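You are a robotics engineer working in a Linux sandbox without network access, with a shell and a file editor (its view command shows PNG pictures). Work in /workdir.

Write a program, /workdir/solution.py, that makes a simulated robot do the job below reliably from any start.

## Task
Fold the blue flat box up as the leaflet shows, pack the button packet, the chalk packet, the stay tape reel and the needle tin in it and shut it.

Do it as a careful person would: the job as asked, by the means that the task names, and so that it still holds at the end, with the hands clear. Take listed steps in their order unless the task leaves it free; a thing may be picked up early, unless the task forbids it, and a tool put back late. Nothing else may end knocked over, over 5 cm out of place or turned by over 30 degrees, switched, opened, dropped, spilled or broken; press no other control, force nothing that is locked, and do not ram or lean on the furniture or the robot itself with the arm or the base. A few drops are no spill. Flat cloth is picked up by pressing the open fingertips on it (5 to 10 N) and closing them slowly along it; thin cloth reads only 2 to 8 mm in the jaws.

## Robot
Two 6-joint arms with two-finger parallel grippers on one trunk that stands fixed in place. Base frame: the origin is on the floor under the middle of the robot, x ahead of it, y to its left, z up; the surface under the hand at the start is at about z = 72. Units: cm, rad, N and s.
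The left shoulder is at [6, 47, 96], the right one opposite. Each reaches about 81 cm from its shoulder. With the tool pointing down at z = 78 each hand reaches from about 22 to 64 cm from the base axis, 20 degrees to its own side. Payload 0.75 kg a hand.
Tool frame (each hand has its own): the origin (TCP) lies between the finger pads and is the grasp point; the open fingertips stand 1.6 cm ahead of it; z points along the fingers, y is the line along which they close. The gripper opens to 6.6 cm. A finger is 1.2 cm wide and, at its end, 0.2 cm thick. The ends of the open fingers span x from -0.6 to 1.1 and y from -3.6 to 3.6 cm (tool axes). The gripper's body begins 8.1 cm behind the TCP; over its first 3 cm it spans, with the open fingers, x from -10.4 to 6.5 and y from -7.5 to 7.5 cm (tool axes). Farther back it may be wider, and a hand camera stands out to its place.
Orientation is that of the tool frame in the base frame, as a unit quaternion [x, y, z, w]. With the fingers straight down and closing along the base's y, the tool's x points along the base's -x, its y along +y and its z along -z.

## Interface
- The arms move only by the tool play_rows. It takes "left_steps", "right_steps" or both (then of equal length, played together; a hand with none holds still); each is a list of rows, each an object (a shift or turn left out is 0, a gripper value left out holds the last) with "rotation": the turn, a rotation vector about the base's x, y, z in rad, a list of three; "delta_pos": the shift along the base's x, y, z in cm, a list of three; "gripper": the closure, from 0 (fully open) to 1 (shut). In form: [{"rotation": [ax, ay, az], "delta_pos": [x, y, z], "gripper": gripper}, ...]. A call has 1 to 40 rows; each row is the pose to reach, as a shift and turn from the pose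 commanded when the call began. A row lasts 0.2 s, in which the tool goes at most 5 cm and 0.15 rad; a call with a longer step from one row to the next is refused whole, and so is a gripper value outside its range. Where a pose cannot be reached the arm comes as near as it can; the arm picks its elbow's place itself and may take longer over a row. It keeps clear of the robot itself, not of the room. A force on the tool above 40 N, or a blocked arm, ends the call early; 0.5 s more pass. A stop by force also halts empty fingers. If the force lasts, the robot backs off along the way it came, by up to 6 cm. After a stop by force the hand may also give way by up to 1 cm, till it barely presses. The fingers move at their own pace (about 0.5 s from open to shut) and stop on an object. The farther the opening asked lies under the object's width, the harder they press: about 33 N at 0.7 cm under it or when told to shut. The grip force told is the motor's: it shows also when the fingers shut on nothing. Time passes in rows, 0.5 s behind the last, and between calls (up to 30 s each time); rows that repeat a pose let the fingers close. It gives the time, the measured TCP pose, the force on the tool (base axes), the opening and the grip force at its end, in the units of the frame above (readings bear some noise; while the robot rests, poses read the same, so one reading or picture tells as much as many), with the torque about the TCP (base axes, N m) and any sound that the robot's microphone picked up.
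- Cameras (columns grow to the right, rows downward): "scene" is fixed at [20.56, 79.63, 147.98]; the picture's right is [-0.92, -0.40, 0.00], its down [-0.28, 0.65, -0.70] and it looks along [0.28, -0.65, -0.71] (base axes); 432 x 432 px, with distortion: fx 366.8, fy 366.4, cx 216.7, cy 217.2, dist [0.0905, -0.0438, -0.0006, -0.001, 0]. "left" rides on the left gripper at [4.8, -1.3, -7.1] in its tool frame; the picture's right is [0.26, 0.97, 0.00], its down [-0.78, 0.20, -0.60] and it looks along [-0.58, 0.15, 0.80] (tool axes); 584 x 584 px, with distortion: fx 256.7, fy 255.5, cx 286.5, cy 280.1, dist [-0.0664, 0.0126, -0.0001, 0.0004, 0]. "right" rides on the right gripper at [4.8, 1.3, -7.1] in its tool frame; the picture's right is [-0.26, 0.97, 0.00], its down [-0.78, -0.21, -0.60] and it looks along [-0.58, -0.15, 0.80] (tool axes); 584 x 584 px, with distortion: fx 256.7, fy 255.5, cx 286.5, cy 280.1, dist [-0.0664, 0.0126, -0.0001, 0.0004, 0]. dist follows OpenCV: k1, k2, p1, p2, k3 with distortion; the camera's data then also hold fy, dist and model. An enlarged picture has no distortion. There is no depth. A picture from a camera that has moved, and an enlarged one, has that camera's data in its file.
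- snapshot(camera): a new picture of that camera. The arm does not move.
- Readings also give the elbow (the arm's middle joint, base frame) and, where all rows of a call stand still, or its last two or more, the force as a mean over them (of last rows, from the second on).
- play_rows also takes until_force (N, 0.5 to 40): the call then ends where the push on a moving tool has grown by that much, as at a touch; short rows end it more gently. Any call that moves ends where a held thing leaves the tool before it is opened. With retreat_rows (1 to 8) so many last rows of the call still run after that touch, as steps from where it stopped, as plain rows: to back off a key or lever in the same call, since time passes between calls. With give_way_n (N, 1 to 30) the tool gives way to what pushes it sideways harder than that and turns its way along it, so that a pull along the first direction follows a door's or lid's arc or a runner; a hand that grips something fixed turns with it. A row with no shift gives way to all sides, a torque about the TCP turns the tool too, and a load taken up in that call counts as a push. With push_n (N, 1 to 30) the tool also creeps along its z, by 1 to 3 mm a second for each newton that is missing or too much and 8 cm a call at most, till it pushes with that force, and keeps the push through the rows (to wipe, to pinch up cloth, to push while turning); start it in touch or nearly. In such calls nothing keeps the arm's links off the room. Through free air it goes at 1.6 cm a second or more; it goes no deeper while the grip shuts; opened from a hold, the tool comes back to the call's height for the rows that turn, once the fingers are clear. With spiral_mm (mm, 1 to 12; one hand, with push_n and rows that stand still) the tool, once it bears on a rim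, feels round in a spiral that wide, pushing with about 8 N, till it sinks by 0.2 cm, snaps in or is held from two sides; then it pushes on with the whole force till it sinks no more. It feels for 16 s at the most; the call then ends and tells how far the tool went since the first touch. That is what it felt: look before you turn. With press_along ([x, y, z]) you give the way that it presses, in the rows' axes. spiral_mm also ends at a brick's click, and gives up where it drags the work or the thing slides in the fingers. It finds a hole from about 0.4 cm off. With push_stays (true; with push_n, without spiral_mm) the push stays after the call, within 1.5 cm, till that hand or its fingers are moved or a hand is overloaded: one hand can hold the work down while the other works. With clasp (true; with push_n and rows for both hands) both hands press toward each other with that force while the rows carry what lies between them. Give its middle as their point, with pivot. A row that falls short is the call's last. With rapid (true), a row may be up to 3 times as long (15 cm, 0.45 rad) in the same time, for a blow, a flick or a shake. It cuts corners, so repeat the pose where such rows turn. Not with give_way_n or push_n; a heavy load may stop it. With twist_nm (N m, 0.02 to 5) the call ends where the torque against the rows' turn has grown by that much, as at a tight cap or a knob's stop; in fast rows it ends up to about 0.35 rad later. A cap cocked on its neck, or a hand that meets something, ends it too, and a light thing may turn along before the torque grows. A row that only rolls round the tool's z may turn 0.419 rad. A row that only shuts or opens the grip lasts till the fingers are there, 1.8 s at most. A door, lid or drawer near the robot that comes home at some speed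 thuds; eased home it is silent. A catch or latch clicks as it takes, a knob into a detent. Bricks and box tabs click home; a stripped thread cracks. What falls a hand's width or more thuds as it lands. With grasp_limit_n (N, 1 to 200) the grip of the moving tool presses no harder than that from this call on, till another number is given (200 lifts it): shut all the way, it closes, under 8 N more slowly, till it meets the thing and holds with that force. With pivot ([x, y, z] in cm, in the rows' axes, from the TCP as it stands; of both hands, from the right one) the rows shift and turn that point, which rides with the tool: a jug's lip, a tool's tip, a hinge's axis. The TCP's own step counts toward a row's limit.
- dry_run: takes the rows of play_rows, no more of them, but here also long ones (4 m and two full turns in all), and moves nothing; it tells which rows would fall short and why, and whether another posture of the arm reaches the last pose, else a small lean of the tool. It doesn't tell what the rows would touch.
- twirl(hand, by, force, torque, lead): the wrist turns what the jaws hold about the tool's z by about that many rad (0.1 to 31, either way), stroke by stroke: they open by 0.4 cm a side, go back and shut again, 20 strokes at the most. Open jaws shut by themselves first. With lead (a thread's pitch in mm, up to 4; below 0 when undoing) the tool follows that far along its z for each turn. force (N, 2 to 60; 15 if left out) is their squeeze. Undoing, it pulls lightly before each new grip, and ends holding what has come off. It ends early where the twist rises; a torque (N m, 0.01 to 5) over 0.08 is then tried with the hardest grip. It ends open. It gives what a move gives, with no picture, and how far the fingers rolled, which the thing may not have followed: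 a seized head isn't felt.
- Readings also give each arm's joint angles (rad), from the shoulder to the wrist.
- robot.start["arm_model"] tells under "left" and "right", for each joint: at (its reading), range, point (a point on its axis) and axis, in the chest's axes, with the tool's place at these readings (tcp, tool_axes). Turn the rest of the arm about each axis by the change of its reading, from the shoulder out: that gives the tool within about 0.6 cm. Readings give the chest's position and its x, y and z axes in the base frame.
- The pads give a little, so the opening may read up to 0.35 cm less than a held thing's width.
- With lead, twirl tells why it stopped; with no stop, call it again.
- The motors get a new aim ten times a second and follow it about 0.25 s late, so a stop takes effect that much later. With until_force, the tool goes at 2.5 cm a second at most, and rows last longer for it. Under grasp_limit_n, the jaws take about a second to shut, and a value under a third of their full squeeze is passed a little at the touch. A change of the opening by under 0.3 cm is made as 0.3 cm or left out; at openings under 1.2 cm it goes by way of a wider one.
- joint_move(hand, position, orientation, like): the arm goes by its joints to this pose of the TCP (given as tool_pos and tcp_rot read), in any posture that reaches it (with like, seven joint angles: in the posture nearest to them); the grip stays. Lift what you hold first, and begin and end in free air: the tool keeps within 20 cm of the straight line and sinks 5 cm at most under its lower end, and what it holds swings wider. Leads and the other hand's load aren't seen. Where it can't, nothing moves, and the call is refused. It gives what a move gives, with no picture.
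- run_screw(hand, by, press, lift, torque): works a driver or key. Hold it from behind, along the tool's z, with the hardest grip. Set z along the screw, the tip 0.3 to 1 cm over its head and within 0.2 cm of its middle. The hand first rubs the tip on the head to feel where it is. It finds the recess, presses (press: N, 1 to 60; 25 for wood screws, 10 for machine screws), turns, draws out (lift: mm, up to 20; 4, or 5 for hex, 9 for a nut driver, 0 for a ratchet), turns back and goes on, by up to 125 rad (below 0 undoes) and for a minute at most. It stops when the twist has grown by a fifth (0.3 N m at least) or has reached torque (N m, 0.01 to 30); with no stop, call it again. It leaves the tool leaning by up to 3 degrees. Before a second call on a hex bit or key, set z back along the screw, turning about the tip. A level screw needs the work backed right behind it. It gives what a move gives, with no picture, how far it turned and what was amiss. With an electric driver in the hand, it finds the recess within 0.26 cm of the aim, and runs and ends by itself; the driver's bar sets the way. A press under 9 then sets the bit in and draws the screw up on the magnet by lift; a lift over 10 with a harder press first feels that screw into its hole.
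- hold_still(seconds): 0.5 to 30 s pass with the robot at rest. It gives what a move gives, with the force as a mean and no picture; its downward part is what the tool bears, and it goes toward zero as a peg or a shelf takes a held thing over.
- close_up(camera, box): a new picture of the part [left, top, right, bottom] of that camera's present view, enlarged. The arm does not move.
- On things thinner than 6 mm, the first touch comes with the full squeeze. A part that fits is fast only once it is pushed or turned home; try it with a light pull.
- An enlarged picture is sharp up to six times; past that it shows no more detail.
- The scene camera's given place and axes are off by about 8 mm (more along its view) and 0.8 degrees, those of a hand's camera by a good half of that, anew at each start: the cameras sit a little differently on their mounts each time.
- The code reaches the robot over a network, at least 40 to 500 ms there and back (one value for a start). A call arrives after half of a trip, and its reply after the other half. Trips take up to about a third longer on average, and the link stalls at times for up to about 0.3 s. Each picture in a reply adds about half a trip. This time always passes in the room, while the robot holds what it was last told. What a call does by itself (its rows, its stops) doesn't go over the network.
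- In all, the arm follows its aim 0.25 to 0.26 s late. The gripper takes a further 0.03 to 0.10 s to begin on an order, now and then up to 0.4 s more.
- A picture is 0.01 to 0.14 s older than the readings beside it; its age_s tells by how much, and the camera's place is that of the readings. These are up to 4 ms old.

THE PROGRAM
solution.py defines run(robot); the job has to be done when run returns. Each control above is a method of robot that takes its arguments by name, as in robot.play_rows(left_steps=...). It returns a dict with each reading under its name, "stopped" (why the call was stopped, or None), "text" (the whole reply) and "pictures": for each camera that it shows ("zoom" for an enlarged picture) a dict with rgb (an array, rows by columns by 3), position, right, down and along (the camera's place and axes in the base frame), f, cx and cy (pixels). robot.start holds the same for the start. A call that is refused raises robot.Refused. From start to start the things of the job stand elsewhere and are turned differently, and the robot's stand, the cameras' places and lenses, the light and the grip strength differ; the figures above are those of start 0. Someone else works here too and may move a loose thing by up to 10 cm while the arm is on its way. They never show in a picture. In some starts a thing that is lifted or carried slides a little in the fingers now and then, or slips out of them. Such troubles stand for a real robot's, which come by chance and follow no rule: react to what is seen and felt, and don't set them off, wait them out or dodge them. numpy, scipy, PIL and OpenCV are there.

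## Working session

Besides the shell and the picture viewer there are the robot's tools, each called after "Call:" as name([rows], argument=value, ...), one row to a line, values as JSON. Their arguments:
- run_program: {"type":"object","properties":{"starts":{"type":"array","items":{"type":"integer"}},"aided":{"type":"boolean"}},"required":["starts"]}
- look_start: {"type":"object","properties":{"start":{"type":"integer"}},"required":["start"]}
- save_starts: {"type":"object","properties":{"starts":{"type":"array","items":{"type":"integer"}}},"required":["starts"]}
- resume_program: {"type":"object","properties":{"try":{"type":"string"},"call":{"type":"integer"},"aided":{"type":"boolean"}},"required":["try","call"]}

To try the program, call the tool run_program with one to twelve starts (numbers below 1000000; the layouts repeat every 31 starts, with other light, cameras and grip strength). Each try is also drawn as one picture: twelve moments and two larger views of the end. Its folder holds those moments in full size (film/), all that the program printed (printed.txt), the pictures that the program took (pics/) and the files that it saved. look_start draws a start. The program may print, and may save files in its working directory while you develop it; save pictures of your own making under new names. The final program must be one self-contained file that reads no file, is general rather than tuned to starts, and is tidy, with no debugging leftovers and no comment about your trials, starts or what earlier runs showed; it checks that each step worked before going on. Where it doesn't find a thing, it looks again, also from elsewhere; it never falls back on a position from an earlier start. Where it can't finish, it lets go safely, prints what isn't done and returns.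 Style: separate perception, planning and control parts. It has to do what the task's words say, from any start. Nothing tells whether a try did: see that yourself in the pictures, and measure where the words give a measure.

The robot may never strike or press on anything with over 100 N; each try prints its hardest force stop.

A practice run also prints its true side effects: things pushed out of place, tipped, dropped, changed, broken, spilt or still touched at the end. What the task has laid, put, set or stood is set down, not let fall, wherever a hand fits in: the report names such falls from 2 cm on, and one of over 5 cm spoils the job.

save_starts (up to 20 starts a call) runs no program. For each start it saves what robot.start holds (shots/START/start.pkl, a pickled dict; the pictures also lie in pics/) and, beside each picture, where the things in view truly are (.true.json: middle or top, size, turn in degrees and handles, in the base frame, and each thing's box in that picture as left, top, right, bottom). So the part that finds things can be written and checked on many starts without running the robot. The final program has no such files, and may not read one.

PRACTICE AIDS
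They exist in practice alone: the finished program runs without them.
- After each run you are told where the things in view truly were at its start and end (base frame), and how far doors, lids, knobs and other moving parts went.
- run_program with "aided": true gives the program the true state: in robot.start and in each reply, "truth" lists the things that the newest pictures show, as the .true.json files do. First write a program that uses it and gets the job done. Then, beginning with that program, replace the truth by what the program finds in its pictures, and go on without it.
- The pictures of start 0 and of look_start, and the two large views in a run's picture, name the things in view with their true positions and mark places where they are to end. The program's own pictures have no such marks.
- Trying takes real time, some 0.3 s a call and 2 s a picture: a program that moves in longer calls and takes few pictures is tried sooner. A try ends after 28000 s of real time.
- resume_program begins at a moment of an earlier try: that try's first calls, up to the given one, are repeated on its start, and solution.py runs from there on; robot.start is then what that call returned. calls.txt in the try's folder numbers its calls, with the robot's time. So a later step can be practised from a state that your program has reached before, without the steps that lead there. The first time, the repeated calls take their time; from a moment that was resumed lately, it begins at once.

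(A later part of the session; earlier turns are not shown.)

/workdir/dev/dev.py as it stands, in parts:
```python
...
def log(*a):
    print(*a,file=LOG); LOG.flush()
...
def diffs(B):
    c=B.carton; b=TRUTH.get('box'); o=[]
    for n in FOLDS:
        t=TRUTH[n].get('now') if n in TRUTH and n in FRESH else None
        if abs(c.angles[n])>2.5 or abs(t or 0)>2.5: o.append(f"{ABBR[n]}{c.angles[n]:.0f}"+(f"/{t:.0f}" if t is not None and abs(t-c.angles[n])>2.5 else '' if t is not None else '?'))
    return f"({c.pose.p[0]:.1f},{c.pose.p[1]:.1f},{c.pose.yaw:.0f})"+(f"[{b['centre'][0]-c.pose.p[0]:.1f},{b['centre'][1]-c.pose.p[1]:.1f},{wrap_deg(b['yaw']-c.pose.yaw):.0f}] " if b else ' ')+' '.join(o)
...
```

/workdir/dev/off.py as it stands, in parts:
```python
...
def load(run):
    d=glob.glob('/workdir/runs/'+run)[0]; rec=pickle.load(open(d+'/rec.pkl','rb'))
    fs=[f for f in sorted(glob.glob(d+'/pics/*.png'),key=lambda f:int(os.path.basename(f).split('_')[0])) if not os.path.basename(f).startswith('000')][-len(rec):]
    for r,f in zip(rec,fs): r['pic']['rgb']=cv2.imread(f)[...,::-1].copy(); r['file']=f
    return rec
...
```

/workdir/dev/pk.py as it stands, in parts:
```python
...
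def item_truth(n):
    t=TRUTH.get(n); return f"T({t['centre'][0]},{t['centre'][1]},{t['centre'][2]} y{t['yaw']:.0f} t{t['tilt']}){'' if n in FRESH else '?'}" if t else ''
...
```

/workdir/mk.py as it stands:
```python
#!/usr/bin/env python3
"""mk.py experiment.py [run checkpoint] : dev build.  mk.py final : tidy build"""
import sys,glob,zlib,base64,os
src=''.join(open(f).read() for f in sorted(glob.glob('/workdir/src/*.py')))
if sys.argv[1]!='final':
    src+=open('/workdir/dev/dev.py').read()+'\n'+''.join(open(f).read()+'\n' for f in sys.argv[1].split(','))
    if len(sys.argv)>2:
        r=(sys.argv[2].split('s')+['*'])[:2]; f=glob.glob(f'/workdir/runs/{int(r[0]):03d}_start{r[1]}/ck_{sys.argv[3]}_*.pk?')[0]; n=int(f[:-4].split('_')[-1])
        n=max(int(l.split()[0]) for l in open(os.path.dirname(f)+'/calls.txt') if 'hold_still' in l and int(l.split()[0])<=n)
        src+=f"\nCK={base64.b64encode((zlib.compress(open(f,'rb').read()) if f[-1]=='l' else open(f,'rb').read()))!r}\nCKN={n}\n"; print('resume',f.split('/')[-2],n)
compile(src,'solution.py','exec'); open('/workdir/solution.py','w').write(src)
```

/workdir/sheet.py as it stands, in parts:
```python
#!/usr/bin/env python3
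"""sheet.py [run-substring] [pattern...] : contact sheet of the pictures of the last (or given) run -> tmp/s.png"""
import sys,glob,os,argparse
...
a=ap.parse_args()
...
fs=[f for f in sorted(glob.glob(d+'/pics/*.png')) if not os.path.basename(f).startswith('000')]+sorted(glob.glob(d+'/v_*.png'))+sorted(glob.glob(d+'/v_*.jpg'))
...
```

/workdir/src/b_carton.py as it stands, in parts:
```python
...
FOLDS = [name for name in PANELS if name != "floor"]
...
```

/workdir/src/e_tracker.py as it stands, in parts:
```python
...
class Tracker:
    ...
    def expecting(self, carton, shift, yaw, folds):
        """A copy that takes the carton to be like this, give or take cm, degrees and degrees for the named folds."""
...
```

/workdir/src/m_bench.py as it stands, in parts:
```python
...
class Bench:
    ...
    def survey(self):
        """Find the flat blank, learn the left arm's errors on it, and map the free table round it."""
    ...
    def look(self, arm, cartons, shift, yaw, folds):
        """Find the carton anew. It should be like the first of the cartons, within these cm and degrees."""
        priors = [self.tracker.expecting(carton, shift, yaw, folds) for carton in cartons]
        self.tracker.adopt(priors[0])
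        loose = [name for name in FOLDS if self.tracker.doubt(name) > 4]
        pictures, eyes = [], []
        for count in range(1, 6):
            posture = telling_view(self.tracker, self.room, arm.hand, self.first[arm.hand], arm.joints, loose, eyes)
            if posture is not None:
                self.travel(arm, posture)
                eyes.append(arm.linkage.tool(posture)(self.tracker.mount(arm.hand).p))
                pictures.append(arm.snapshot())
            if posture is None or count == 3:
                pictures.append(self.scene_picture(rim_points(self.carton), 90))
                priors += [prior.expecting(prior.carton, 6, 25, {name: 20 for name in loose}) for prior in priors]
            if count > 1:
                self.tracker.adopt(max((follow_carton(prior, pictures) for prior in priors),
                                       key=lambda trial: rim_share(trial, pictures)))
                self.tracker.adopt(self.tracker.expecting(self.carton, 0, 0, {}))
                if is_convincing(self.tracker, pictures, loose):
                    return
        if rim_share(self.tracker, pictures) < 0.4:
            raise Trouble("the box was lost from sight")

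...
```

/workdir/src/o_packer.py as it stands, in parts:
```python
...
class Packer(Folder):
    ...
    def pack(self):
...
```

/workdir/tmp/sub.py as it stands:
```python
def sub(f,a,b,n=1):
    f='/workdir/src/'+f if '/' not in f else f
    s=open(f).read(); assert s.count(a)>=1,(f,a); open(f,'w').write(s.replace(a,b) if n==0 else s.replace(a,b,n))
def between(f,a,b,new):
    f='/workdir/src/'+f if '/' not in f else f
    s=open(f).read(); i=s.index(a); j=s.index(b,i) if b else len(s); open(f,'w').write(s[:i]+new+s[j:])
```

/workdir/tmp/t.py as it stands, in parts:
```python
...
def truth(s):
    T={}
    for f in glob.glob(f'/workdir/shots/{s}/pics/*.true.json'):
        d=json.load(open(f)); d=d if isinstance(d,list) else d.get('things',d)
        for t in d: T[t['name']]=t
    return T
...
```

```bash
cd /workdir; python3 - <<'EOF'
exec(open('/workdir/tmp/sub.py').read())
sub('m_bench.py','''                priors += [prior.expecting(prior.carton, 6, 25, {name: 20 for name in loose}) for prior in priors]
''','''                priors += [prior.expecting(prior.carton, 6, 25, {name: 20 for name in loose}) for prior in priors]
            if count == 4:
                priors.append(priors[0].expecting(priors[0].carton, 6, 25, {name: 25 for name in FOLDS}))
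''')
s=open('sheet.py').read().replace("if fs:\n","fs=fs[:a.c*(4000//a.s)]\nif fs:\n"); open('sheet.py','w').write(s)
EOF
cat > dev/x.py <<'EOF'
def experiment(B):
    global PICS,VERB
    PICS=True
    B.survey(); log(diffs(B))
    B.pack()
    log([(i.name,item_truth(i.name)) for i in B.items],diffs(B))
EOF
python3 - <<'EOF'
exec(open('/workdir/tmp/t.py').read())
for s in range(20):
    T=truth(s); b=T['blue flat box']; print(s,b['centre'][:2],b['yaw'],np.mean([T[n]['centre'][:2] for n in('button packet','chalk packet') if n in T],0).round())
EOF
./mk.py dev/pk.py,dev/x.py
```

```text
0 [44.5, 19.8] 26.0 [ 54. -24.]
1 [29.0, 11.5] -90.0 [ 40. -18.]
2 [41.7, 26.8] -20.0 [ 37. -12.]
3 [40.1, 34.4] 31.0 [40. -9.]
4 [34.9, 21.0] 29.0 [ 32. -10.]
5 [42.1, 18.7] -25.0 [ 40. -24.]
6 [49.8, 35.4] 25.0 [45. -0.]
7 [35.7, 26.9] -66.0 [ 36. -16.]
8 [31.6, 27.9] -14.0 [40.  1.]
9 [50.0, 28.4] 4.0 [45. -5.]
10 [35.7, 34.3] -107.0 [37.  2.]
11 [39.1, 25.9] 14.0 [ 43. -13.]
12 [27.1, 32.9] -71.0 [30.  4.]
13 [32.7, 22.6] -115.0 [ 37. -12.]
14 [28.9, 27.0] -19.0 [35. -4.]
15 [39.3, 12.4] -16.0 [ 37. -20.]
16 [37.5, 11.4] -20.0 [ 36. -22.]
17 [41.4, 20.6] -23.0 [ 45. -11.]
18 [51.3, 21.5] 12.0 [ 53. -10.]
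19 [36.4, 19.9] -59.0 [ 38. -16.]
```

Call:
run_program(starts=[47,45], aided=true)

```text
start 47: the program ran to its end; ended at 231 s after 150 calls; force stops 0; side effects: none; picture: runs/059_start47/film.png
truly, at the start (base frame, cm): blue flat box middle [37.5, 11.4, 72.1], turned -20.0 degrees; button packet middle [40.2, -26.1, 73.6], turned 87.0 degrees; blue flat box inside top [37.6, 11.6, 72.3], turned -20.0 degrees; chalk packet middle [32.1, -17.1, 73.6], turned 87.0 degrees; stay tape reel middle [40.6, -17.6, 73.6], turned 87.0 degrees; needle tin middle [31.6, -25.7, 73.6], turned 87.0 degrees; trimmings board middle [36.1, -21.6, 72.4], turned 87.0 degrees; blue flat box front wall middle [34.2, 2.2, 72.1], turned to -0.0 degrees (shut 90.0, open 0.0); blue flat box wall top middle [33.3, -0.3, 72.1], turned to -0.0 degrees (shut 90.0, open 0.0); blue flat box inner wall middle [32.4, -2.8, 72.1], turned to 0.0 degrees (shut 90.0, open 0.0); blue flat box left front ear middle [23.3, 5.9, 72.1], turned to -0.0 degrees (shut 90.0, open 0.0); blue flat box right front ear middle [44.9, -1.9, 72.1], turned to -0.0 degrees (shut 90.0, open 0.0); blue flat box left side middle [26.7, 15.3, 72.1], turned to 0.0 degrees (shut 90.0, open 0.0); blue flat box right side middle [48.4, 7.5, 72.1], turned to 0.0 degrees (shut 90.0, open 0.0); blue flat box back wall middle [40.8, 20.6, 72.1], turned to -0.0 degrees (shut 90.0, open 0.0); blue flat box left back ear middle [30.0, 24.5, 72.1], turned to 0.0 degrees (shut 90.0, open 0.0)
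truly, at the end (base frame, cm): blue flat box middle [35.7, 7.5, 72.1], turned -21.0 degrees; button packet middle [31.6, 7.3, 73.1], turned 68.0 degrees; blue flat box inside top [35.8, 7.7, 72.3], turned -21.0 degrees; chalk packet middle [33.6, 12.2, 73.1], turned -111.0 degrees; stay tape reel middle [38.2, 4.0, 73.1], turned -146.0 degrees; needle tin middle [40.6, 9.5, 73.1], turned -115.0 degrees; blue flat box left side middle [25.0, 11.7, 72.2], turned to 0.0 degrees (shut 90.0, open 0.0); blue flat box front wall middle [32.1, -1.6, 72.2], turned to 0.0 degrees (shut 90.0, open 0.0); blue flat box left front ear middle [21.3, 2.4, 72.2], turned to 0.0 degrees (shut 90.0, open 0.0); blue flat box wall top middle [31.1, -4.1, 72.2], turned to -0.0 degrees (shut 90.0, open 0.0); blue flat box back wall middle [39.3, 16.6, 72.1], turned to 0.0 degrees (shut 90.0, open 0.0); blue flat box inner wall middle [30.2, -6.6, 72.2], turned to -0.0 degrees (shut 90.0, open 0.0); blue flat box left back ear middle [28.6, 20.8, 72.2], turned to 0.1 degrees (shut 90.0, open 0.0); blue flat box right side middle [46.4, 3.3, 72.2], turned to 0.0 degrees (shut 90.0, open 0.0); blue flat box right front ear middle [42.8, -6.0, 72.2], turned to 0.0 degrees (shut 90.0, open 0.0); blue flat box right back ear middle [50.0, 12.3, 72.2], turned to 0.1 degrees (shut 90.0, open 0.0)
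truly, parts that move: blue flat box front wall turns from 90 (shut) to 0 (open) degrees: -0 at the start, -0 to -0 on the way, 0 at the end; blue flat box wall top turns from 90 (shut) to 0 (open) degrees: -0 at the start, -0 to -0 on the way, -0 at the end; blue flat box inner wall turns from 90 (shut) to 0 (open) degrees: 0 at the start, 0 to 0 on the way, -0 at the end; blue flat box left front ear turns from 90 (shut) to 0 (open) degrees: -0 at the start, -0 to -0 on the way, 0 at the end; blue flat box right front ear turns from 90 (shut) to 0 (open) degrees: -0 at the start, -0 to -0 on the way, 0 at the end; blue flat box left side turns from 90 (shut) to 0 (open) degrees: 0 at the start, 0 to 0 on the way, 0 at the end; blue flat box right side turns from 90 (shut) to 0 (open) degrees: 0 at the start, 0 to 0 on the way, 0 at the end; blue flat box back wall turns from 90 (shut) to 0 (open) degrees: -0 at the start, -0 to -0 on the way, 0 at the end

start 45: the program ran to its end; ended at 333 s after 223 calls; force stops 0; side effects: none; picture: runs/059_start45/film.png
truly, at the start (base frame, cm): blue flat box middle [28.9, 27.0, 72.1], turned -19.0 degrees; button packet middle [39.3, 0.2, 73.6], turned -177.0 degrees; blue flat box inside top [28.9, 27.2, 72.3], turned -19.0 degrees; chalk packet middle [31.2, -8.9, 73.6], turned -177.0 degrees; stay tape reel middle [30.7, -0.3, 73.6], turned -177.0 degrees; needle tin middle [39.8, -8.4, 73.6], turned -177.0 degrees; blue flat box right back ear middle [42.9, 32.5, 72.1], turned to 0.0 degrees (shut 90.0, open 0.0); trimmings board middle [35.2, -4.3, 72.4], turned -177.0 degrees; blue flat box right side middle [39.8, 23.3, 72.1], turned to 0.0 degrees (shut 90.0, open 0.0); blue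 flat box back wall middle [32.0, 36.3, 72.1], turned to -0.0 degrees (shut 90.0, open 0.0); blue flat box right lid wing middle [45.0, 42.0, 72.1], turned to 0.0 degrees (shut 90.0, open 0.0); blue flat box inner wall middle [24.0, 12.7, 72.1], turned to 0.0 degrees (shut 90.0, open 0.0); blue flat box right front ear middle [36.6, 13.9, 72.1], turned to -0.0 degrees (shut 90.0, open 0.0); blue flat box lid middle [34.9, 45.0, 72.1], turned to 0.0 degrees (shut 90.0, open 0.0); blue flat box wall top middle [24.9, 15.2, 72.1], turned to -0.0 degrees (shut 90.0, open 0.0); blue flat box front wall middle [25.7, 17.7, 72.1], turned to -0.0 degrees (shut 90.0, open 0.0)
truly, at the end (base frame, cm): blue flat box middle [36.9, 27.4, 72.1], turned -15.0 degrees; button packet middle [32.6, 27.3, 73.1], turned -102.0 degrees; blue flat box inside top [37.0, 27.6, 72.3], turned -15.0 degrees; chalk packet middle [28.9, -8.0, 73.6], turned -176.0 degrees; stay tape reel middle [40.6, 24.5, 73.1], turned 171.0 degrees; needle tin middle [39.3, -6.6, 73.6], turned -173.0 degrees; blue flat box right side middle [48.1, 24.5, 72.2], turned to 0.0 degrees (shut 90.0, open 0.0); blue flat box front wall middle [34.5, 18.0, 72.2], turned to 0.0 degrees (shut 90.0, open 0.0); blue flat box right front ear middle [45.5, 14.9, 72.2], turned to 0.0 degrees (shut 90.0, open 0.0); blue flat box wall top middle [33.8, 15.4, 72.2], turned to 0.0 degrees (shut 90.0, open 0.0); blue flat box inner wall middle [33.1, 12.8, 72.2], turned to -0.0 degrees (shut 90.0, open 0.0); blue flat box back wall middle [39.4, 36.9, 72.1], turned to -0.0 degrees (shut 90.0, open 0.0); blue flat box right back ear middle [50.5, 33.9, 72.2], turned to 0.0 degrees (shut 90.0, open 0.0); blue flat box left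 side middle [25.8, 30.4, 72.2], turned to 0.0 degrees (shut 90.0, open 0.0); blue flat box left front ear middle [23.3, 20.7, 72.2], turned to 0.0 degrees (shut 90.0, open 0.0); blue flat box left back ear middle [28.3, 39.8, 72.2], turned to 0.0 degrees (shut 90.0, open 0.0)
truly, parts that move: blue flat box right back ear turns from 90 (shut) to 0 (open) degrees: 0 at the start, 0 to 0 on the way, 0 at the end; blue flat box right side turns from 90 (shut) to 0 (open) degrees: 0 at the start, 0 to 0 on the way, 0 at the end; blue flat box back wall turns from 90 (shut) to 0 (open) degrees: -0 at the start, -0 to -0 on the way, -0 at the end; blue flat box right lid wing turns from 90 (shut) to 0 (open) degrees: 0 at the start, 0 to 0 on the way, 0 at the end; blue flat box inner wall turns from 90 (shut) to 0 (open) degrees: 0 at the start, 0 to 0 on the way, -0 at the end; blue flat box right front ear turns from 90 (shut) to 0 (open) degrees: -0 at the start, -0 to -0 on the way, 0 at the end; blue flat box lid turns from 90 (shut) to 0 (open) degrees: 0 at the start, 0 to 0 on the way, -0 at the end; blue flat box wall top turns from 90 (shut) to 0 (open) degrees: -0 at the start, -0 to -0 on the way, 0 at the end
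```

```bash
cd /workdir; cut -c1-220 runs/059_start47/log.txt; ./sheet.py v_ -r 059_start45 -s 300 -c 4 | cut -c1-220
```

```text
(39.1,12.2,-19)[-1.6,-0.8,-1] 
  #22 spot button r r15 0.79 at [ 40.7 -25.9  72.8] err [0.5 0.2 0. ] 0 
  #22 spot needle r r15 0.92 at [ 32.  -25.9  72.8] err [ 0.4 -0.2  0. ]  
  #22 spot chalk  r r15 0.88 at [ 32.6 -17.5  72.8] err [ 0.5 -0.4  0. ] -2 
  #22 spot stay t r r15 0.99 at [ 41.1 -17.7  72.8] err [ 0.5 -0.1  0. ]  
m00 #24 drag >(37,8,-19) e(2, 0.81) v2:0.99 (37.3,8.3,-21)[-1.6,-0.7,-0] 
#59 calibrated [-0.8 -0.  -0.3  1.5 -0.  -1. ] [ 0.06 -0.46  0.31] sd [0.18 0.17 0.2  0.07 0.07 0.4 ] (36.3,7.5,-22)[-0.6,0.1,1] 
  #61 spot button r r15 0.99 at [ 40.6 -26.1  72.8] err [ 0.4 -0.   0. ] 0 
  #61 spot needle r r15 0.80 at [ 32.2 -25.8  72.8] err [ 0.6 -0.1  0. ]  
  #61 spot chalk  r r15 0.85 at [ 32.6 -17.5  72.8] err [ 0.5 -0.4  0. ] 0 
  #61 spot stay t r r15 0.79 at [ 41.1 -17.6  72.8] err [ 0.5 -0.   0. ]  
t01 #62 needle tin right lean 40 e0.27 to [3.9 3.6 0.1]
  #65 spot needle r r6 0.98 at [ 32.  -25.7  72.8] err [0.4 0.  0. ]  
  #84 spot needle r r4 0.99 at [41.2  9.5 72.3] err [ 0.6 -0.1  0. ]  IN [3.8 3.6 0.2]
    e(2, 0.81) T(40.6,9.6,73.1 y-115 t0) (36.3,7.6,-22)[-0.6,-0.1,1] 
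t02 #85 chalk packet right lean 40 e0.35 to [-3.9  3.6  0.2]
  #89 spot chalk  r r6 0.96 at [ 32.3 -17.   72.8] err [0.5 0.1 0. ] -2 
  #104 spot chalk  r r4 0.99 at [34.2 12.3 72.3] err [0.6 0.1 0. ] -2 IN [-3.7  3.6  0.2]
    e(2, 0.81) T(33.6,12.2,73.1 y-111 t0) (36.3,7.6,-22)[-0.6,-0.1,1] 
t03 #105 stay tape reel right lean 28 e0.56 to [ 3.9 -2.2  0.2]
  #109 spot stay t r r6 0.99 at [ 40.8 -17.6  72.8] err [ 0.4 -0.   0. ]  
  #126 spot stay t r r4 0.98 at [38.8  4.  72.3] err [ 0.6 -0.   0. ]  IN [ 3.6 -2.4  0.2]
    e(2, 0.81) T(38.2,4.0,73.1 y-146 t0) (36.4,7.6,-22)[-0.7,-0.1,1] 
t04 #127 button packet right lean 28 e0.64 to [-3.9 -2.2  0.2]
  #130 spot button r r6 0.99 at [ 40.5 -26.3  72.8] err [ 0.5 -0.2  0. ] 1 
  #150 spot button r r4 0.98 at [32.2  7.3 72.3] err [ 0.6 -0.   0. ] 0 IN [-3.7 -1.7  0.2]
    e(2, 0.81) T(31.6,7.3,73.1 y68 t0) (36.3,7.5,-22)[-0.6,0.0,1] 
[('button packet', 'T(31.6,7.3,73.1 y68 t0)'), ('needle tin', 'T(40.6,9.5,73.1 y-115 t0)'), ('chalk packet', 'T(33.6,12.2,73.1 y-111 t0)'), ('stay tape reel', 'T(38.2,4.0,73.1 y-146 t0)')] (36.3,7.5,-22)[-0.6,0.0,1] 
end #150 clock 231.0 real 220
(28.8,27.5,-18)[0.1,-0.5,-1] 
  #22 spot button r r15 0.95 at [38.6 -0.4 72.8] err [-0.7 -0.6  0. ] 3 
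  #22 spot needle r r15 0.89 at [39.3 -8.5 72.8] err [-0.5 -0.1  0. ]  
  #22 spot chalk  r r15 0.89 at [31.3 -9.3 72.8] err [ 0.1 -0.4  0. ] 2 
  #22 spot stay t r r15 0.81 at [30.4 -0.9 72.8] err [-0.3 -0.6  0. ]  
m00 #24 drag >(37,28,-18) e(2, 1.0) glance 0.22 v2:0.94 (37.1,27.8,-14)[-0.2,-0.4,-1] 
t01 #43 needle tin left lean 40 e0.45 to [-3.9  3.6  0.2]
  #47 spot needle l r6 0.94 at [40.8 -8.5 72.8] err [ 1.  -0.1  0. ]  
     T(39.8,-8.4,73.6 y-177 t0) (37.1,27.8,-14)[-0.2,-0.4,-1] 
t02 #49 needle tin left lean 40 e0.39 to [-3.9  3.6  0.2]
  #52 spot needle l r6 0.96 at [40.8 -8.5 72.8] err [ 1.  -0.1  0. ]  
  #80 spot needle l r4 0.33 NO T(40.0,-7.6,73.6 y-175 t0)
  #82 spot needle l r15 0.58 NO T(40.0,-7.6,73.6 y-175 t0)
  #84 spot needle l r15 0.36 NO T(40.0,-7.6,73.6 y-175 t0)
  #86 spot needle l r15 0.56 NO T(40.0,-7.6,73.6 y-175 t0)
  #88 spot needle l r15 0.60 NO T(40.0,-7.6,73.6 y-175 t0)
  #90 spot needle l r15 0.46 NO T(40.0,-7.6,73.6 y-175 t0)
  #92 spot needle l r15 0.54 NO T(40.0,-7.6,73.6 y-175 t0)
  #94 spot needle l r15 0.59 NO T(40.0,-7.6,73.6 y-175 t0)
  #96 spot needle l r15 0.56 NO T(40.0,-7.6,73.6 y-175 t0)
  #98 spot needle l r15 0.36 NO T(40.0,-7.6,73.6 y-175 t0)
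  #100 spot needle l r15 0.51 NO T(40.0,-7.6,73.6 y-175 t0)
    e(2, 1.0) MOVED T(40.0,-7.6,73.6 y-175 t0) (36.9,27.7,-13)[-0.0,-0.3,-2] 
t03 #101 chalk packet left lean 40 e0.58 to [3.9 3.6 0.2]
  #104 spot chalk  l r6 0.65 NO T(29.5,-8.6,73.6 y-177 t0)
  #108 spot chalk  r r15 0.67 at [39.3 -9.6 72.8] err [ 9.8 -1.   0. ] 86 
     T(29.5,-8.6,73.6 y-177 t0) (36.9,27.7,-13)[-0.0,-0.3,-2] 
t04 #109 chalk packet left lean 40 e0.16 to [-3.9  3.6  0.2]
  #113 spot chalk  l r6 0.55 NO T(29.5,-8.6,73.6 y-177 t0)
  #117 spot chalk  r r15 0.60 NO T(29.5,-8.6,73.6 y-177 t0)
  #119 spot chalk  r r15 0.68 at [ 39.6 -10.   72.8] err [10.1 -1.4  0. ] 87 
     T(29.5,-8.6,73.6 y-177 t0) (36.9,27.7,-13)[-0.0,-0.3,-2] 
t05 #120 chalk packet left lean 40 e0.13 to [-3.9  3.6  0.2]
  #124 spot chalk  l r6 0.52 NO T(29.5,-8.6,73.6 y-177 t0)
  #128 spot chalk  r r15 0.59 NO T(29.5,-8.6,73.6 y-177 t0)
  #130 spot chalk  r r15 0.67 at [ 39.5 -10.   72.8] err [10.  -1.4  0. ] 87 
     T(29.5,-8.6,73.6 y-177 t0) (36.9,27.7,-13)[-0.0,-0.3,-2] 
t06 #131 chalk packet left lean 40 e0.13 to [-3.9  3.6  0.2]
  #135 spot chalk  l r6 0.53 NO T(29.5,-8.6,73.6 y-177 t0)
  #139 spot chalk  r r15 0.61 NO T(29.5,-8.6,73.6 y-177 t0)
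  #141 spot chalk  r r15 0.68 at [ 39.6 -10.1  72.8] err [10.1 -1.5  0. ] 86 
     T(29.5,-8.6,73.6 y-177 t0) (36.9,27.7,-13)[-0.0,-0.3,-2] 
t07 #142 chalk packet left lean 40 e0.10 to [-3.9  3.6  0.2]
  #146 spot chalk  l r6 0.51 NO T(29.5,-8.6,73.6 y-177 t0)
  #150 spot chalk  r r15 0.61 NO T(29.5,-8.6,73.6 y-177 t0)
  #152 spot chalk  r r15 0.70 at [ 39.6 -10.1  72.8] err [10.1 -1.5  0. ] 88 
     T(29.5,-8.6,73.6 y-177 t0) (36.9,27.7,-13)[-0.0,-0.3,-2] 
t08 #153 chalk packet left lean 40 e0.14 to [-3.9  3.6  0.2]
  #157 spot chalk  l r6 0.53 NO T(29.5,-8.6,73.6 y-177 t0)
  #161 spot chalk  r r15 0.57 NO T(29.5,-8.6,73.6 y-177 t0)
  #163 spot chalk  r r15 0.68 at [ 39.5 -10.   72.8] err [10.  -1.4  0. ] 87 
     T(29.5,-8.6,73.6 y-177 t0) (36.9,27.7,-13)[-0.0,-0.3,-2] 
t09 #164 button packet left lean 15 e0.60 to [-3.9 -2.2  0.1]
  #168 spot button l r6 0.77 at [37.   1.2 72.8] err [-0.6  0.8  0. ] 0 
     T(37.6,0.4,73.6 y-177 t0) (36.9,27.7,-13)[-0.0,-0.3,-2] 
t10 #170 button packet left lean 15 e0.60 to [-3.9 -2.2  0.1]
  #173 spot button l r6 0.94 at [36.9  0.3 72.8] err [-0.7 -0.1  0. ] 0 
  #193 spot button l r4 0.99 at [32.6 27.  72.3] err [-0.  -0.3  0. ] 2 IN [-4.  -1.6  0. ]
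    e(2, 1.0) T(32.6,27.3,73.1 y-102 t0) (36.9,27.6,-13)[0.0,-0.2,-2] 
t11 #194 stay tape reel left lean 0 e0.57 to [ 3.9 -2.2  0.2]
  #197 spot stay t l r6 0.97 at [28.1  1.3 72.8] err [-0.4  0.7  0. ]  
     T(28.5,0.6,73.6 y-176 t0) (36.9,27.6,-13)[0.0,-0.2,-2] 
t12 #199 stay tape reel left lean 0 e0.77 to [ 3.9 -2.2  0.2]
  #202 spot stay t l r6 0.98 at [28.8  0.2 72.8] err [ 0.3 -0.4  0. ]  
  #223 spot stay t l r4 0.99 at [40.6 24.3 72.3] err [-0.  -0.2  0. ]  IN [ 4.3 -2.2  0. ]
    e(2, 1.0) glance 0.19 T(40.6,24.5,73.1 y171 t0) (37.0,27.5,-14)[-0.1,-0.1,-1] 
[('button packet', 'T(32.6,27.3,73.1 y-102 t0)'), ('needle tin', 'T(39.3,-6.6,73.6 y-173 t0)'), ('chalk packet', 'T(28.9,-8.0,73.6 y-176 t0)'), ('stay tape reel', 'T(40.6,24.5,73.1 y171 t0)')] (37.0,27.5,-14)[-0.1,-0.1,-
end #223 clock 332.3 real 314

/workdir/runs/059_start45 37
```

View /workdir/tmp/s.png

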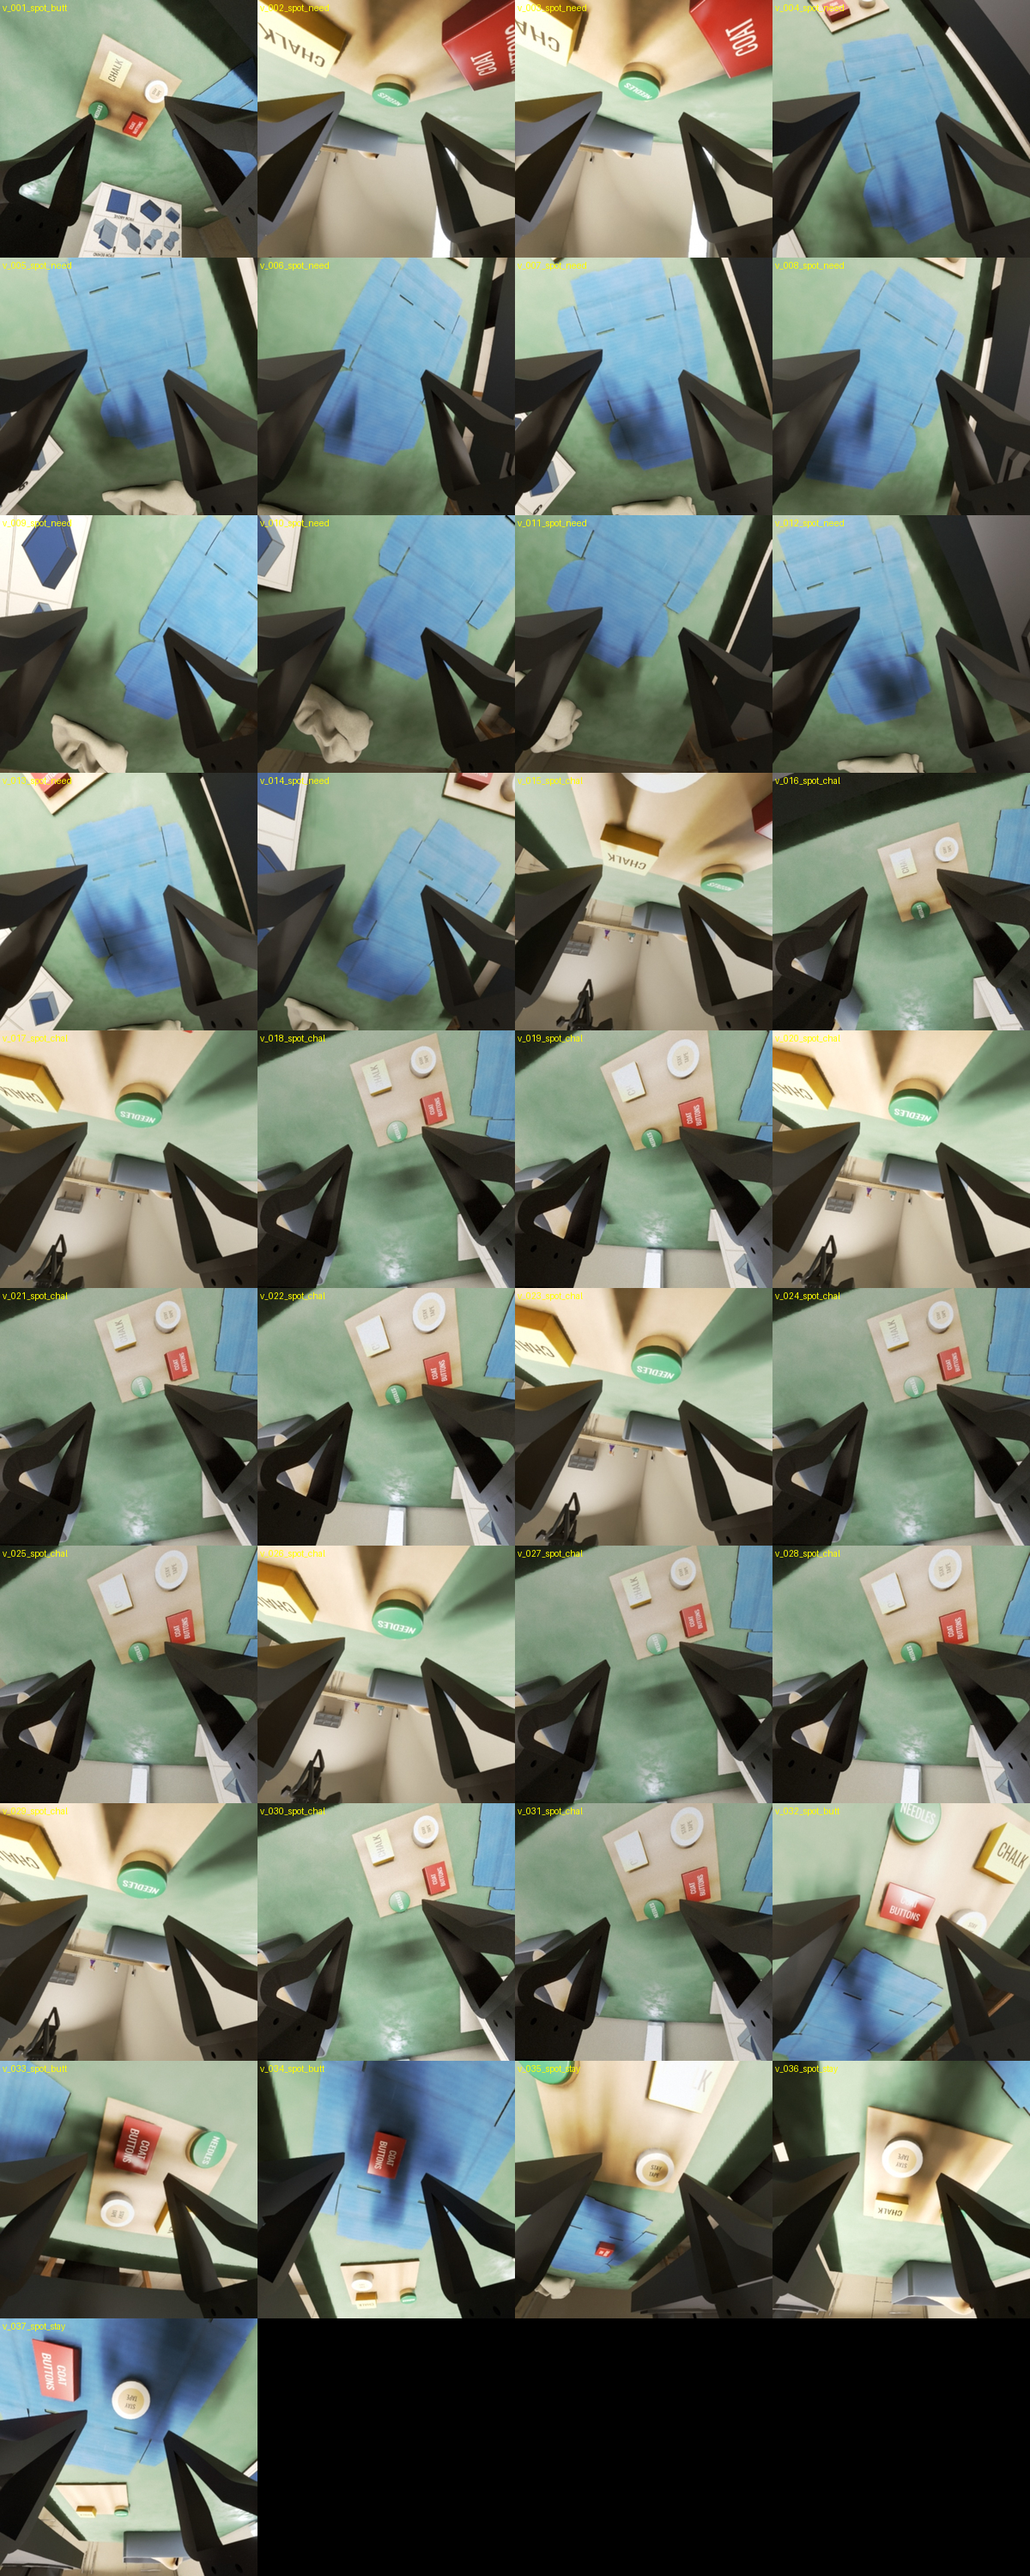

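```bash
cd /workdir; cat > tmp/calls.py <<'EOF'
import pickle,sys,glob,numpy as np
r=sys.argv[1].split('s'); d=glob.glob(f'/workdir/runs/{int(r[0]):03d}_start{r[1] if len(r)>1 else "*"}')[0]
C=pickle.load(open(d+'/calls.pkl','rb')); n0=sum(1 for _ in open(d+'/calls.txt'))-len(C)
for i,(c,a,r) in enumerate(C,n0+1):
    if int(sys.argv[2])<=i<=int(sys.argv[3]):
        h='left' if 'left_steps' in a or a.get('hand')=='left' or a.get('camera')=='left' else 'right'
        if len(sys.argv)>4: h=sys.argv[4]
        rows=a.get(h+'_steps'); print(i,c[:6],h[0],len(rows) if rows else '',np.round(rows[-1]['delta_pos'],2) if rows else '',{k:v for k,v in a.items() if k in('until_force','grasp_limit_n','seconds')} or '',r.get(h+'_tool_pos'),r.get(h+'_wrist_force'),r.get(h+'_grip_width'),r.get(h+'_grip_force'),(r['stopped'] or '')[:50])
EOF
python3 tmp/calls.py 59s45 52 76; echo; python3 tmp/calls.py 59s47 109 126;  python3 tmp/calls.py 59s45 202 223
```

```text
52 snapsh l    None None None None 
53 play_r l 3 [ 0.72 -1.42 -1.82]  [40.31, -7.06, 76.42] [-5.2, 5.6, 2.6] 6.6 0.0 
54 play_r l 6 [ 0.66 -1.23 -1.29] {'until_force': 12} [41.09, -8.2, 75.12] [-3.6, 7.6, 2.3] 6.6 0.1 
55 play_r l 2 [ 0.01  0.01 -0.25]  [41.11, -8.22, 74.92] [-2.5, 7.6, 1.9] 6.6 0.1 
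56 play_r l 2 [ 0.    0.   -0.25]  [41.21, -8.32, 74.9] [-3.9, 6.1, 4.2] 6.6 0.1 
57 play_r l 2 [ 0.    0.   -0.25]  [41.28, -8.43, 74.91] [-5.3, 5.2, 5.8] 6.6 0.1 
58 play_r l 2 [-0.    0.   -0.25]  [41.33, -8.59, 74.9] [-5.1, 6.4, 7.0] 6.6 0.0 
59 play_r l 2 [ 0.    0.   -0.25]  [41.39, -8.65, 74.88] [-4.9, 6.9, 9.3] 6.6 0.1 
60 play_r l 2 [-0.77  0.39 -0.95]  [41.34, -8.63, 74.84] [0.4, 1.0, 10.7] 6.6 0.0 
61 play_r l 3 [-0.37  0.34  0.4 ]  [41.13, -8.44, 74.87] [6.0, -6.7, 4.5] 6.6 0.1 
62 play_r l 3 [ 0.  0. -0.] {'grasp_limit_n': 10} [41.24, -8.15, 74.85] [1.4, -1.8, 6.9] 3.65 8.7 
63 play_r l 33 [-7.69 40.    5.19]  [32.37, 31.88, 79.07] [2.7, -2.6, -3.5] 3.65 9.1 
64 snapsh l    None None None None 
65 play_r l 31 [  8.85 -40.04  -2.27]  [40.85, -7.64, 76.11] [-4.4, 6.1, 2.2] 3.65 8.5 
66 play_r l 3 [ 0.37 -0.52  0.23]  [41.54, -8.16, 76.43] [-2.1, 2.1, 1.5] 3.65 8.5 
67 play_r l 2 [-0.32  0.   -0.09]  [41.52, -8.02, 76.32] [-1.0, 2.9, 1.8] 3.65 9.5 
68 play_r l 2 [-0.3  -0.14  0.02]  [41.3, -8.29, 76.42] [0.9, -0.8, -0.2] 3.65 9.3 
69 play_r l 7 [-0.06  0.15 -1.72] {'until_force': 8} [41.11, -8.11, 74.99] [-1.5, 1.3, 2.2] 3.65 8.5 
70 play_r l 3 [-0.  0. -0.] {'grasp_limit_n': 200} [41.11, -8.02, 74.83] [-3.1, 5.6, 2.8] 4.75 0.2 
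71 play_r l 1 [0. 0. 0.]  [41.11, -8.03, 74.83] [-2.3, 4.3, 1.9] 4.75 0.0 
72 play_r l 6 [-0.09 -0.05  7.36] {'grasp_limit_n': 200} [40.78, -8.14, 80.58] [3.8, -4.8, -3.5] 6.55 0.0 
73 joint_ l    [34.93, 2.69, 88.38] [3.2, -6.3, -1.4] 6.55 0.1 
74 joint_ l    [29.03, 18.51, 86.45] [1.1, -1.0, 0.6] 6.55 0.0 
75 snapsh l    None None None None 
76 joint_ l    [43.05, 33.1, 88.59] [5.1, 0.2, -1.1] 6.55 0.0 

109 snapsh r    None None None None 
110 play_r r 3 [ 0.42 -0.95 -2.46]  [40.26, -16.55, 76.51] [1.4, 0.9, 1.2] 6.59 0.0 
111 play_r r 6 [ 0.39 -0.77 -1.39] {'until_force': 12} [40.61, -17.24, 75.11] [0.4, 0.2, 1.6] 6.59 0.1 
112 play_r r 2 [-0.    0.   -0.25]  [40.58, -17.3, 74.84] [-0.1, 0.7, 2.3] 6.59 0.1 
113 play_r r 2 [-0.    0.   -0.25]  [40.59, -17.3, 74.79] [0.0, -1.1, 5.1] 6.59 0.1 
114 play_r r 2 [-0.    0.   -0.25]  [40.61, -17.29, 74.79] [-1.7, -1.2, 8.2] 6.59 0.0 
115 play_r r 3 [ 0.04 -0.03  0.4 ]  [40.61, -17.29, 74.78] [0.7, 2.9, 5.9] 6.59 0.1 
116 play_r r 3 [0. 0. 0.] {'grasp_limit_n': 10} [40.63, -17.42, 74.79] [-0.1, 1.0, 6.8] 4.28 8.5 
117 play_r r 27 [-2.13 21.53  5.47]  [38.21, 3.53, 79.33] [-5.2, -5.5, 0.7] 4.28 8.4 
118 snapsh r    None None None None 
119 play_r r 6 [ 0.26  0.58 -3.72]  [38.69, 4.05, 75.71] [-3.5, -4.2, 2.2] 4.28 8.0 
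120 play_r r 2 [-0.22  0.06 -0.1 ]  [38.82, 4.24, 75.75] [-1.4, -3.1, 1.8] 4.28 8.1 
121 play_r r 2 [-0.35 -0.13 -0.14]  [38.47, 4.29, 75.6] [1.2, 2.0, 0.7] 4.28 8.3 
122 play_r r 7 [-0.01 -0.17 -1.64] {'until_force': 8} [38.09, 4.05, 74.02] [-1.8, -2.3, 2.7] 4.28 7.9 
123 play_r r 3 [ 0. -0. -0.] {'grasp_limit_n': 200} [38.09, 4.09, 74.02] [-1.3, -0.5, 2.4] 5.4 0.0 
124 play_r r 5 [ 0.07 -0.01  7.24]  [37.84, 3.65, 79.27] [0.0, -0.5, -2.7] 5.4 0.1 
125 play_r r 1 [-0. -0.  0.]  [37.92, 3.65, 79.43] [0.8, 1.5, -3.7] 6.59 0.0 
126 snapsh r    None None None None 
202 snapsh l    None None None None 
203 play_r l 3 [ 0.68 -1.26 -2.79]  [28.66, -0.25, 77.43] [-2.8, 7.0, 1.2] 6.6 0.1 
204 play_r l 2 [ 0.09 -0.08 -0.99]  [28.85, -0.45, 76.45] [-2.2, 6.9, 1.2] 6.6 0.1 
205 play_r l 2 [-0.1   0.12 -0.01]  [28.83, -0.47, 76.45] [-1.1, 2.0, 1.1] 6.6 0.0 
206 play_r l 5 [-0.08  0.15 -1.4 ] {'until_force': 12} [28.74, -0.62, 75.58] [0.3, -0.1, 1.2] 6.6 0.1 
207 play_r l 2 [ 0.    0.   -0.25]  [28.68, -0.58, 75.28] [1.0, -1.5, 1.7] 6.6 0.1 
208 play_r l 2 [ 0.    0.   -0.25]  [28.66, -0.51, 75.0] [0.1, -0.2, 1.5] 6.6 0.0 
209 play_r l 2 [ 0.    0.   -0.25]  [28.63, -0.44, 74.64] [-1.0, 1.7, 1.4] 6.6 0.1 
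210 play_r l 2 [ 0.    0.   -0.25]  [28.67, -0.53, 74.5] [-0.2, -0.3, 1.8] 6.6 0.0 
211 play_r l 2 [ 0.    0.   -0.25]  [28.65, -0.51, 74.39] [-2.0, 2.6, 6.9] 6.6 0.1 
212 play_r l 3 [0.11 0.19 0.39]  [28.62, -0.24, 74.41] [-2.3, 4.9, 3.3] 6.6 0.0 
213 play_r l 3 [-0. -0.  0.] {'grasp_limit_n': 10} [28.69, -0.29, 74.4] [-1.2, 1.3, 3.8] 4.27 8.1 
214 play_r l 24 [11.46 24.36  6.04]  [39.89, 23.67, 79.86] [4.4, -3.1, -2.7] 4.27 7.8 
215 snapsh l    None None None None 
216 play_r l 6 [ 0.32  0.27 -3.86]  [40.46, 23.83, 77.01] [-0.2, -0.6, 1.7] 4.27 8.6 
217 play_r l 2 [-0.25  0.11 -1.01]  [39.83, 24.33, 75.83] [-2.3, 2.0, 2.1] 4.27 8.5 
218 play_r l 2 [ 0.38 -0.39  0.17]  [40.09, 24.26, 75.8] [-3.2, 2.2, 2.1] 4.27 8.2 
219 play_r l 6 [ 0.14 -0.3  -1.45] {'until_force': 8} [40.3, 23.92, 74.48] [-3.7, 2.8, 1.6] 4.27 8.5 
220 play_r l 3 [0. 0. 0.] {'grasp_limit_n': 200} [40.37, 23.84, 74.49] [-4.6, 2.5, 3.0] 5.38 0.0 
221 play_r l 5 [-0.04 -0.08  6.97]  [40.08, 23.87, 80.56] [-0.1, -1.9, -3.4] 5.38 0.0 
222 play_r l 1 [0. 0. 0.]  [40.18, 23.78, 80.72] [1.6, -0.5, -3.3] 6.58 0.1 
223 snapsh l    None None None None 
```

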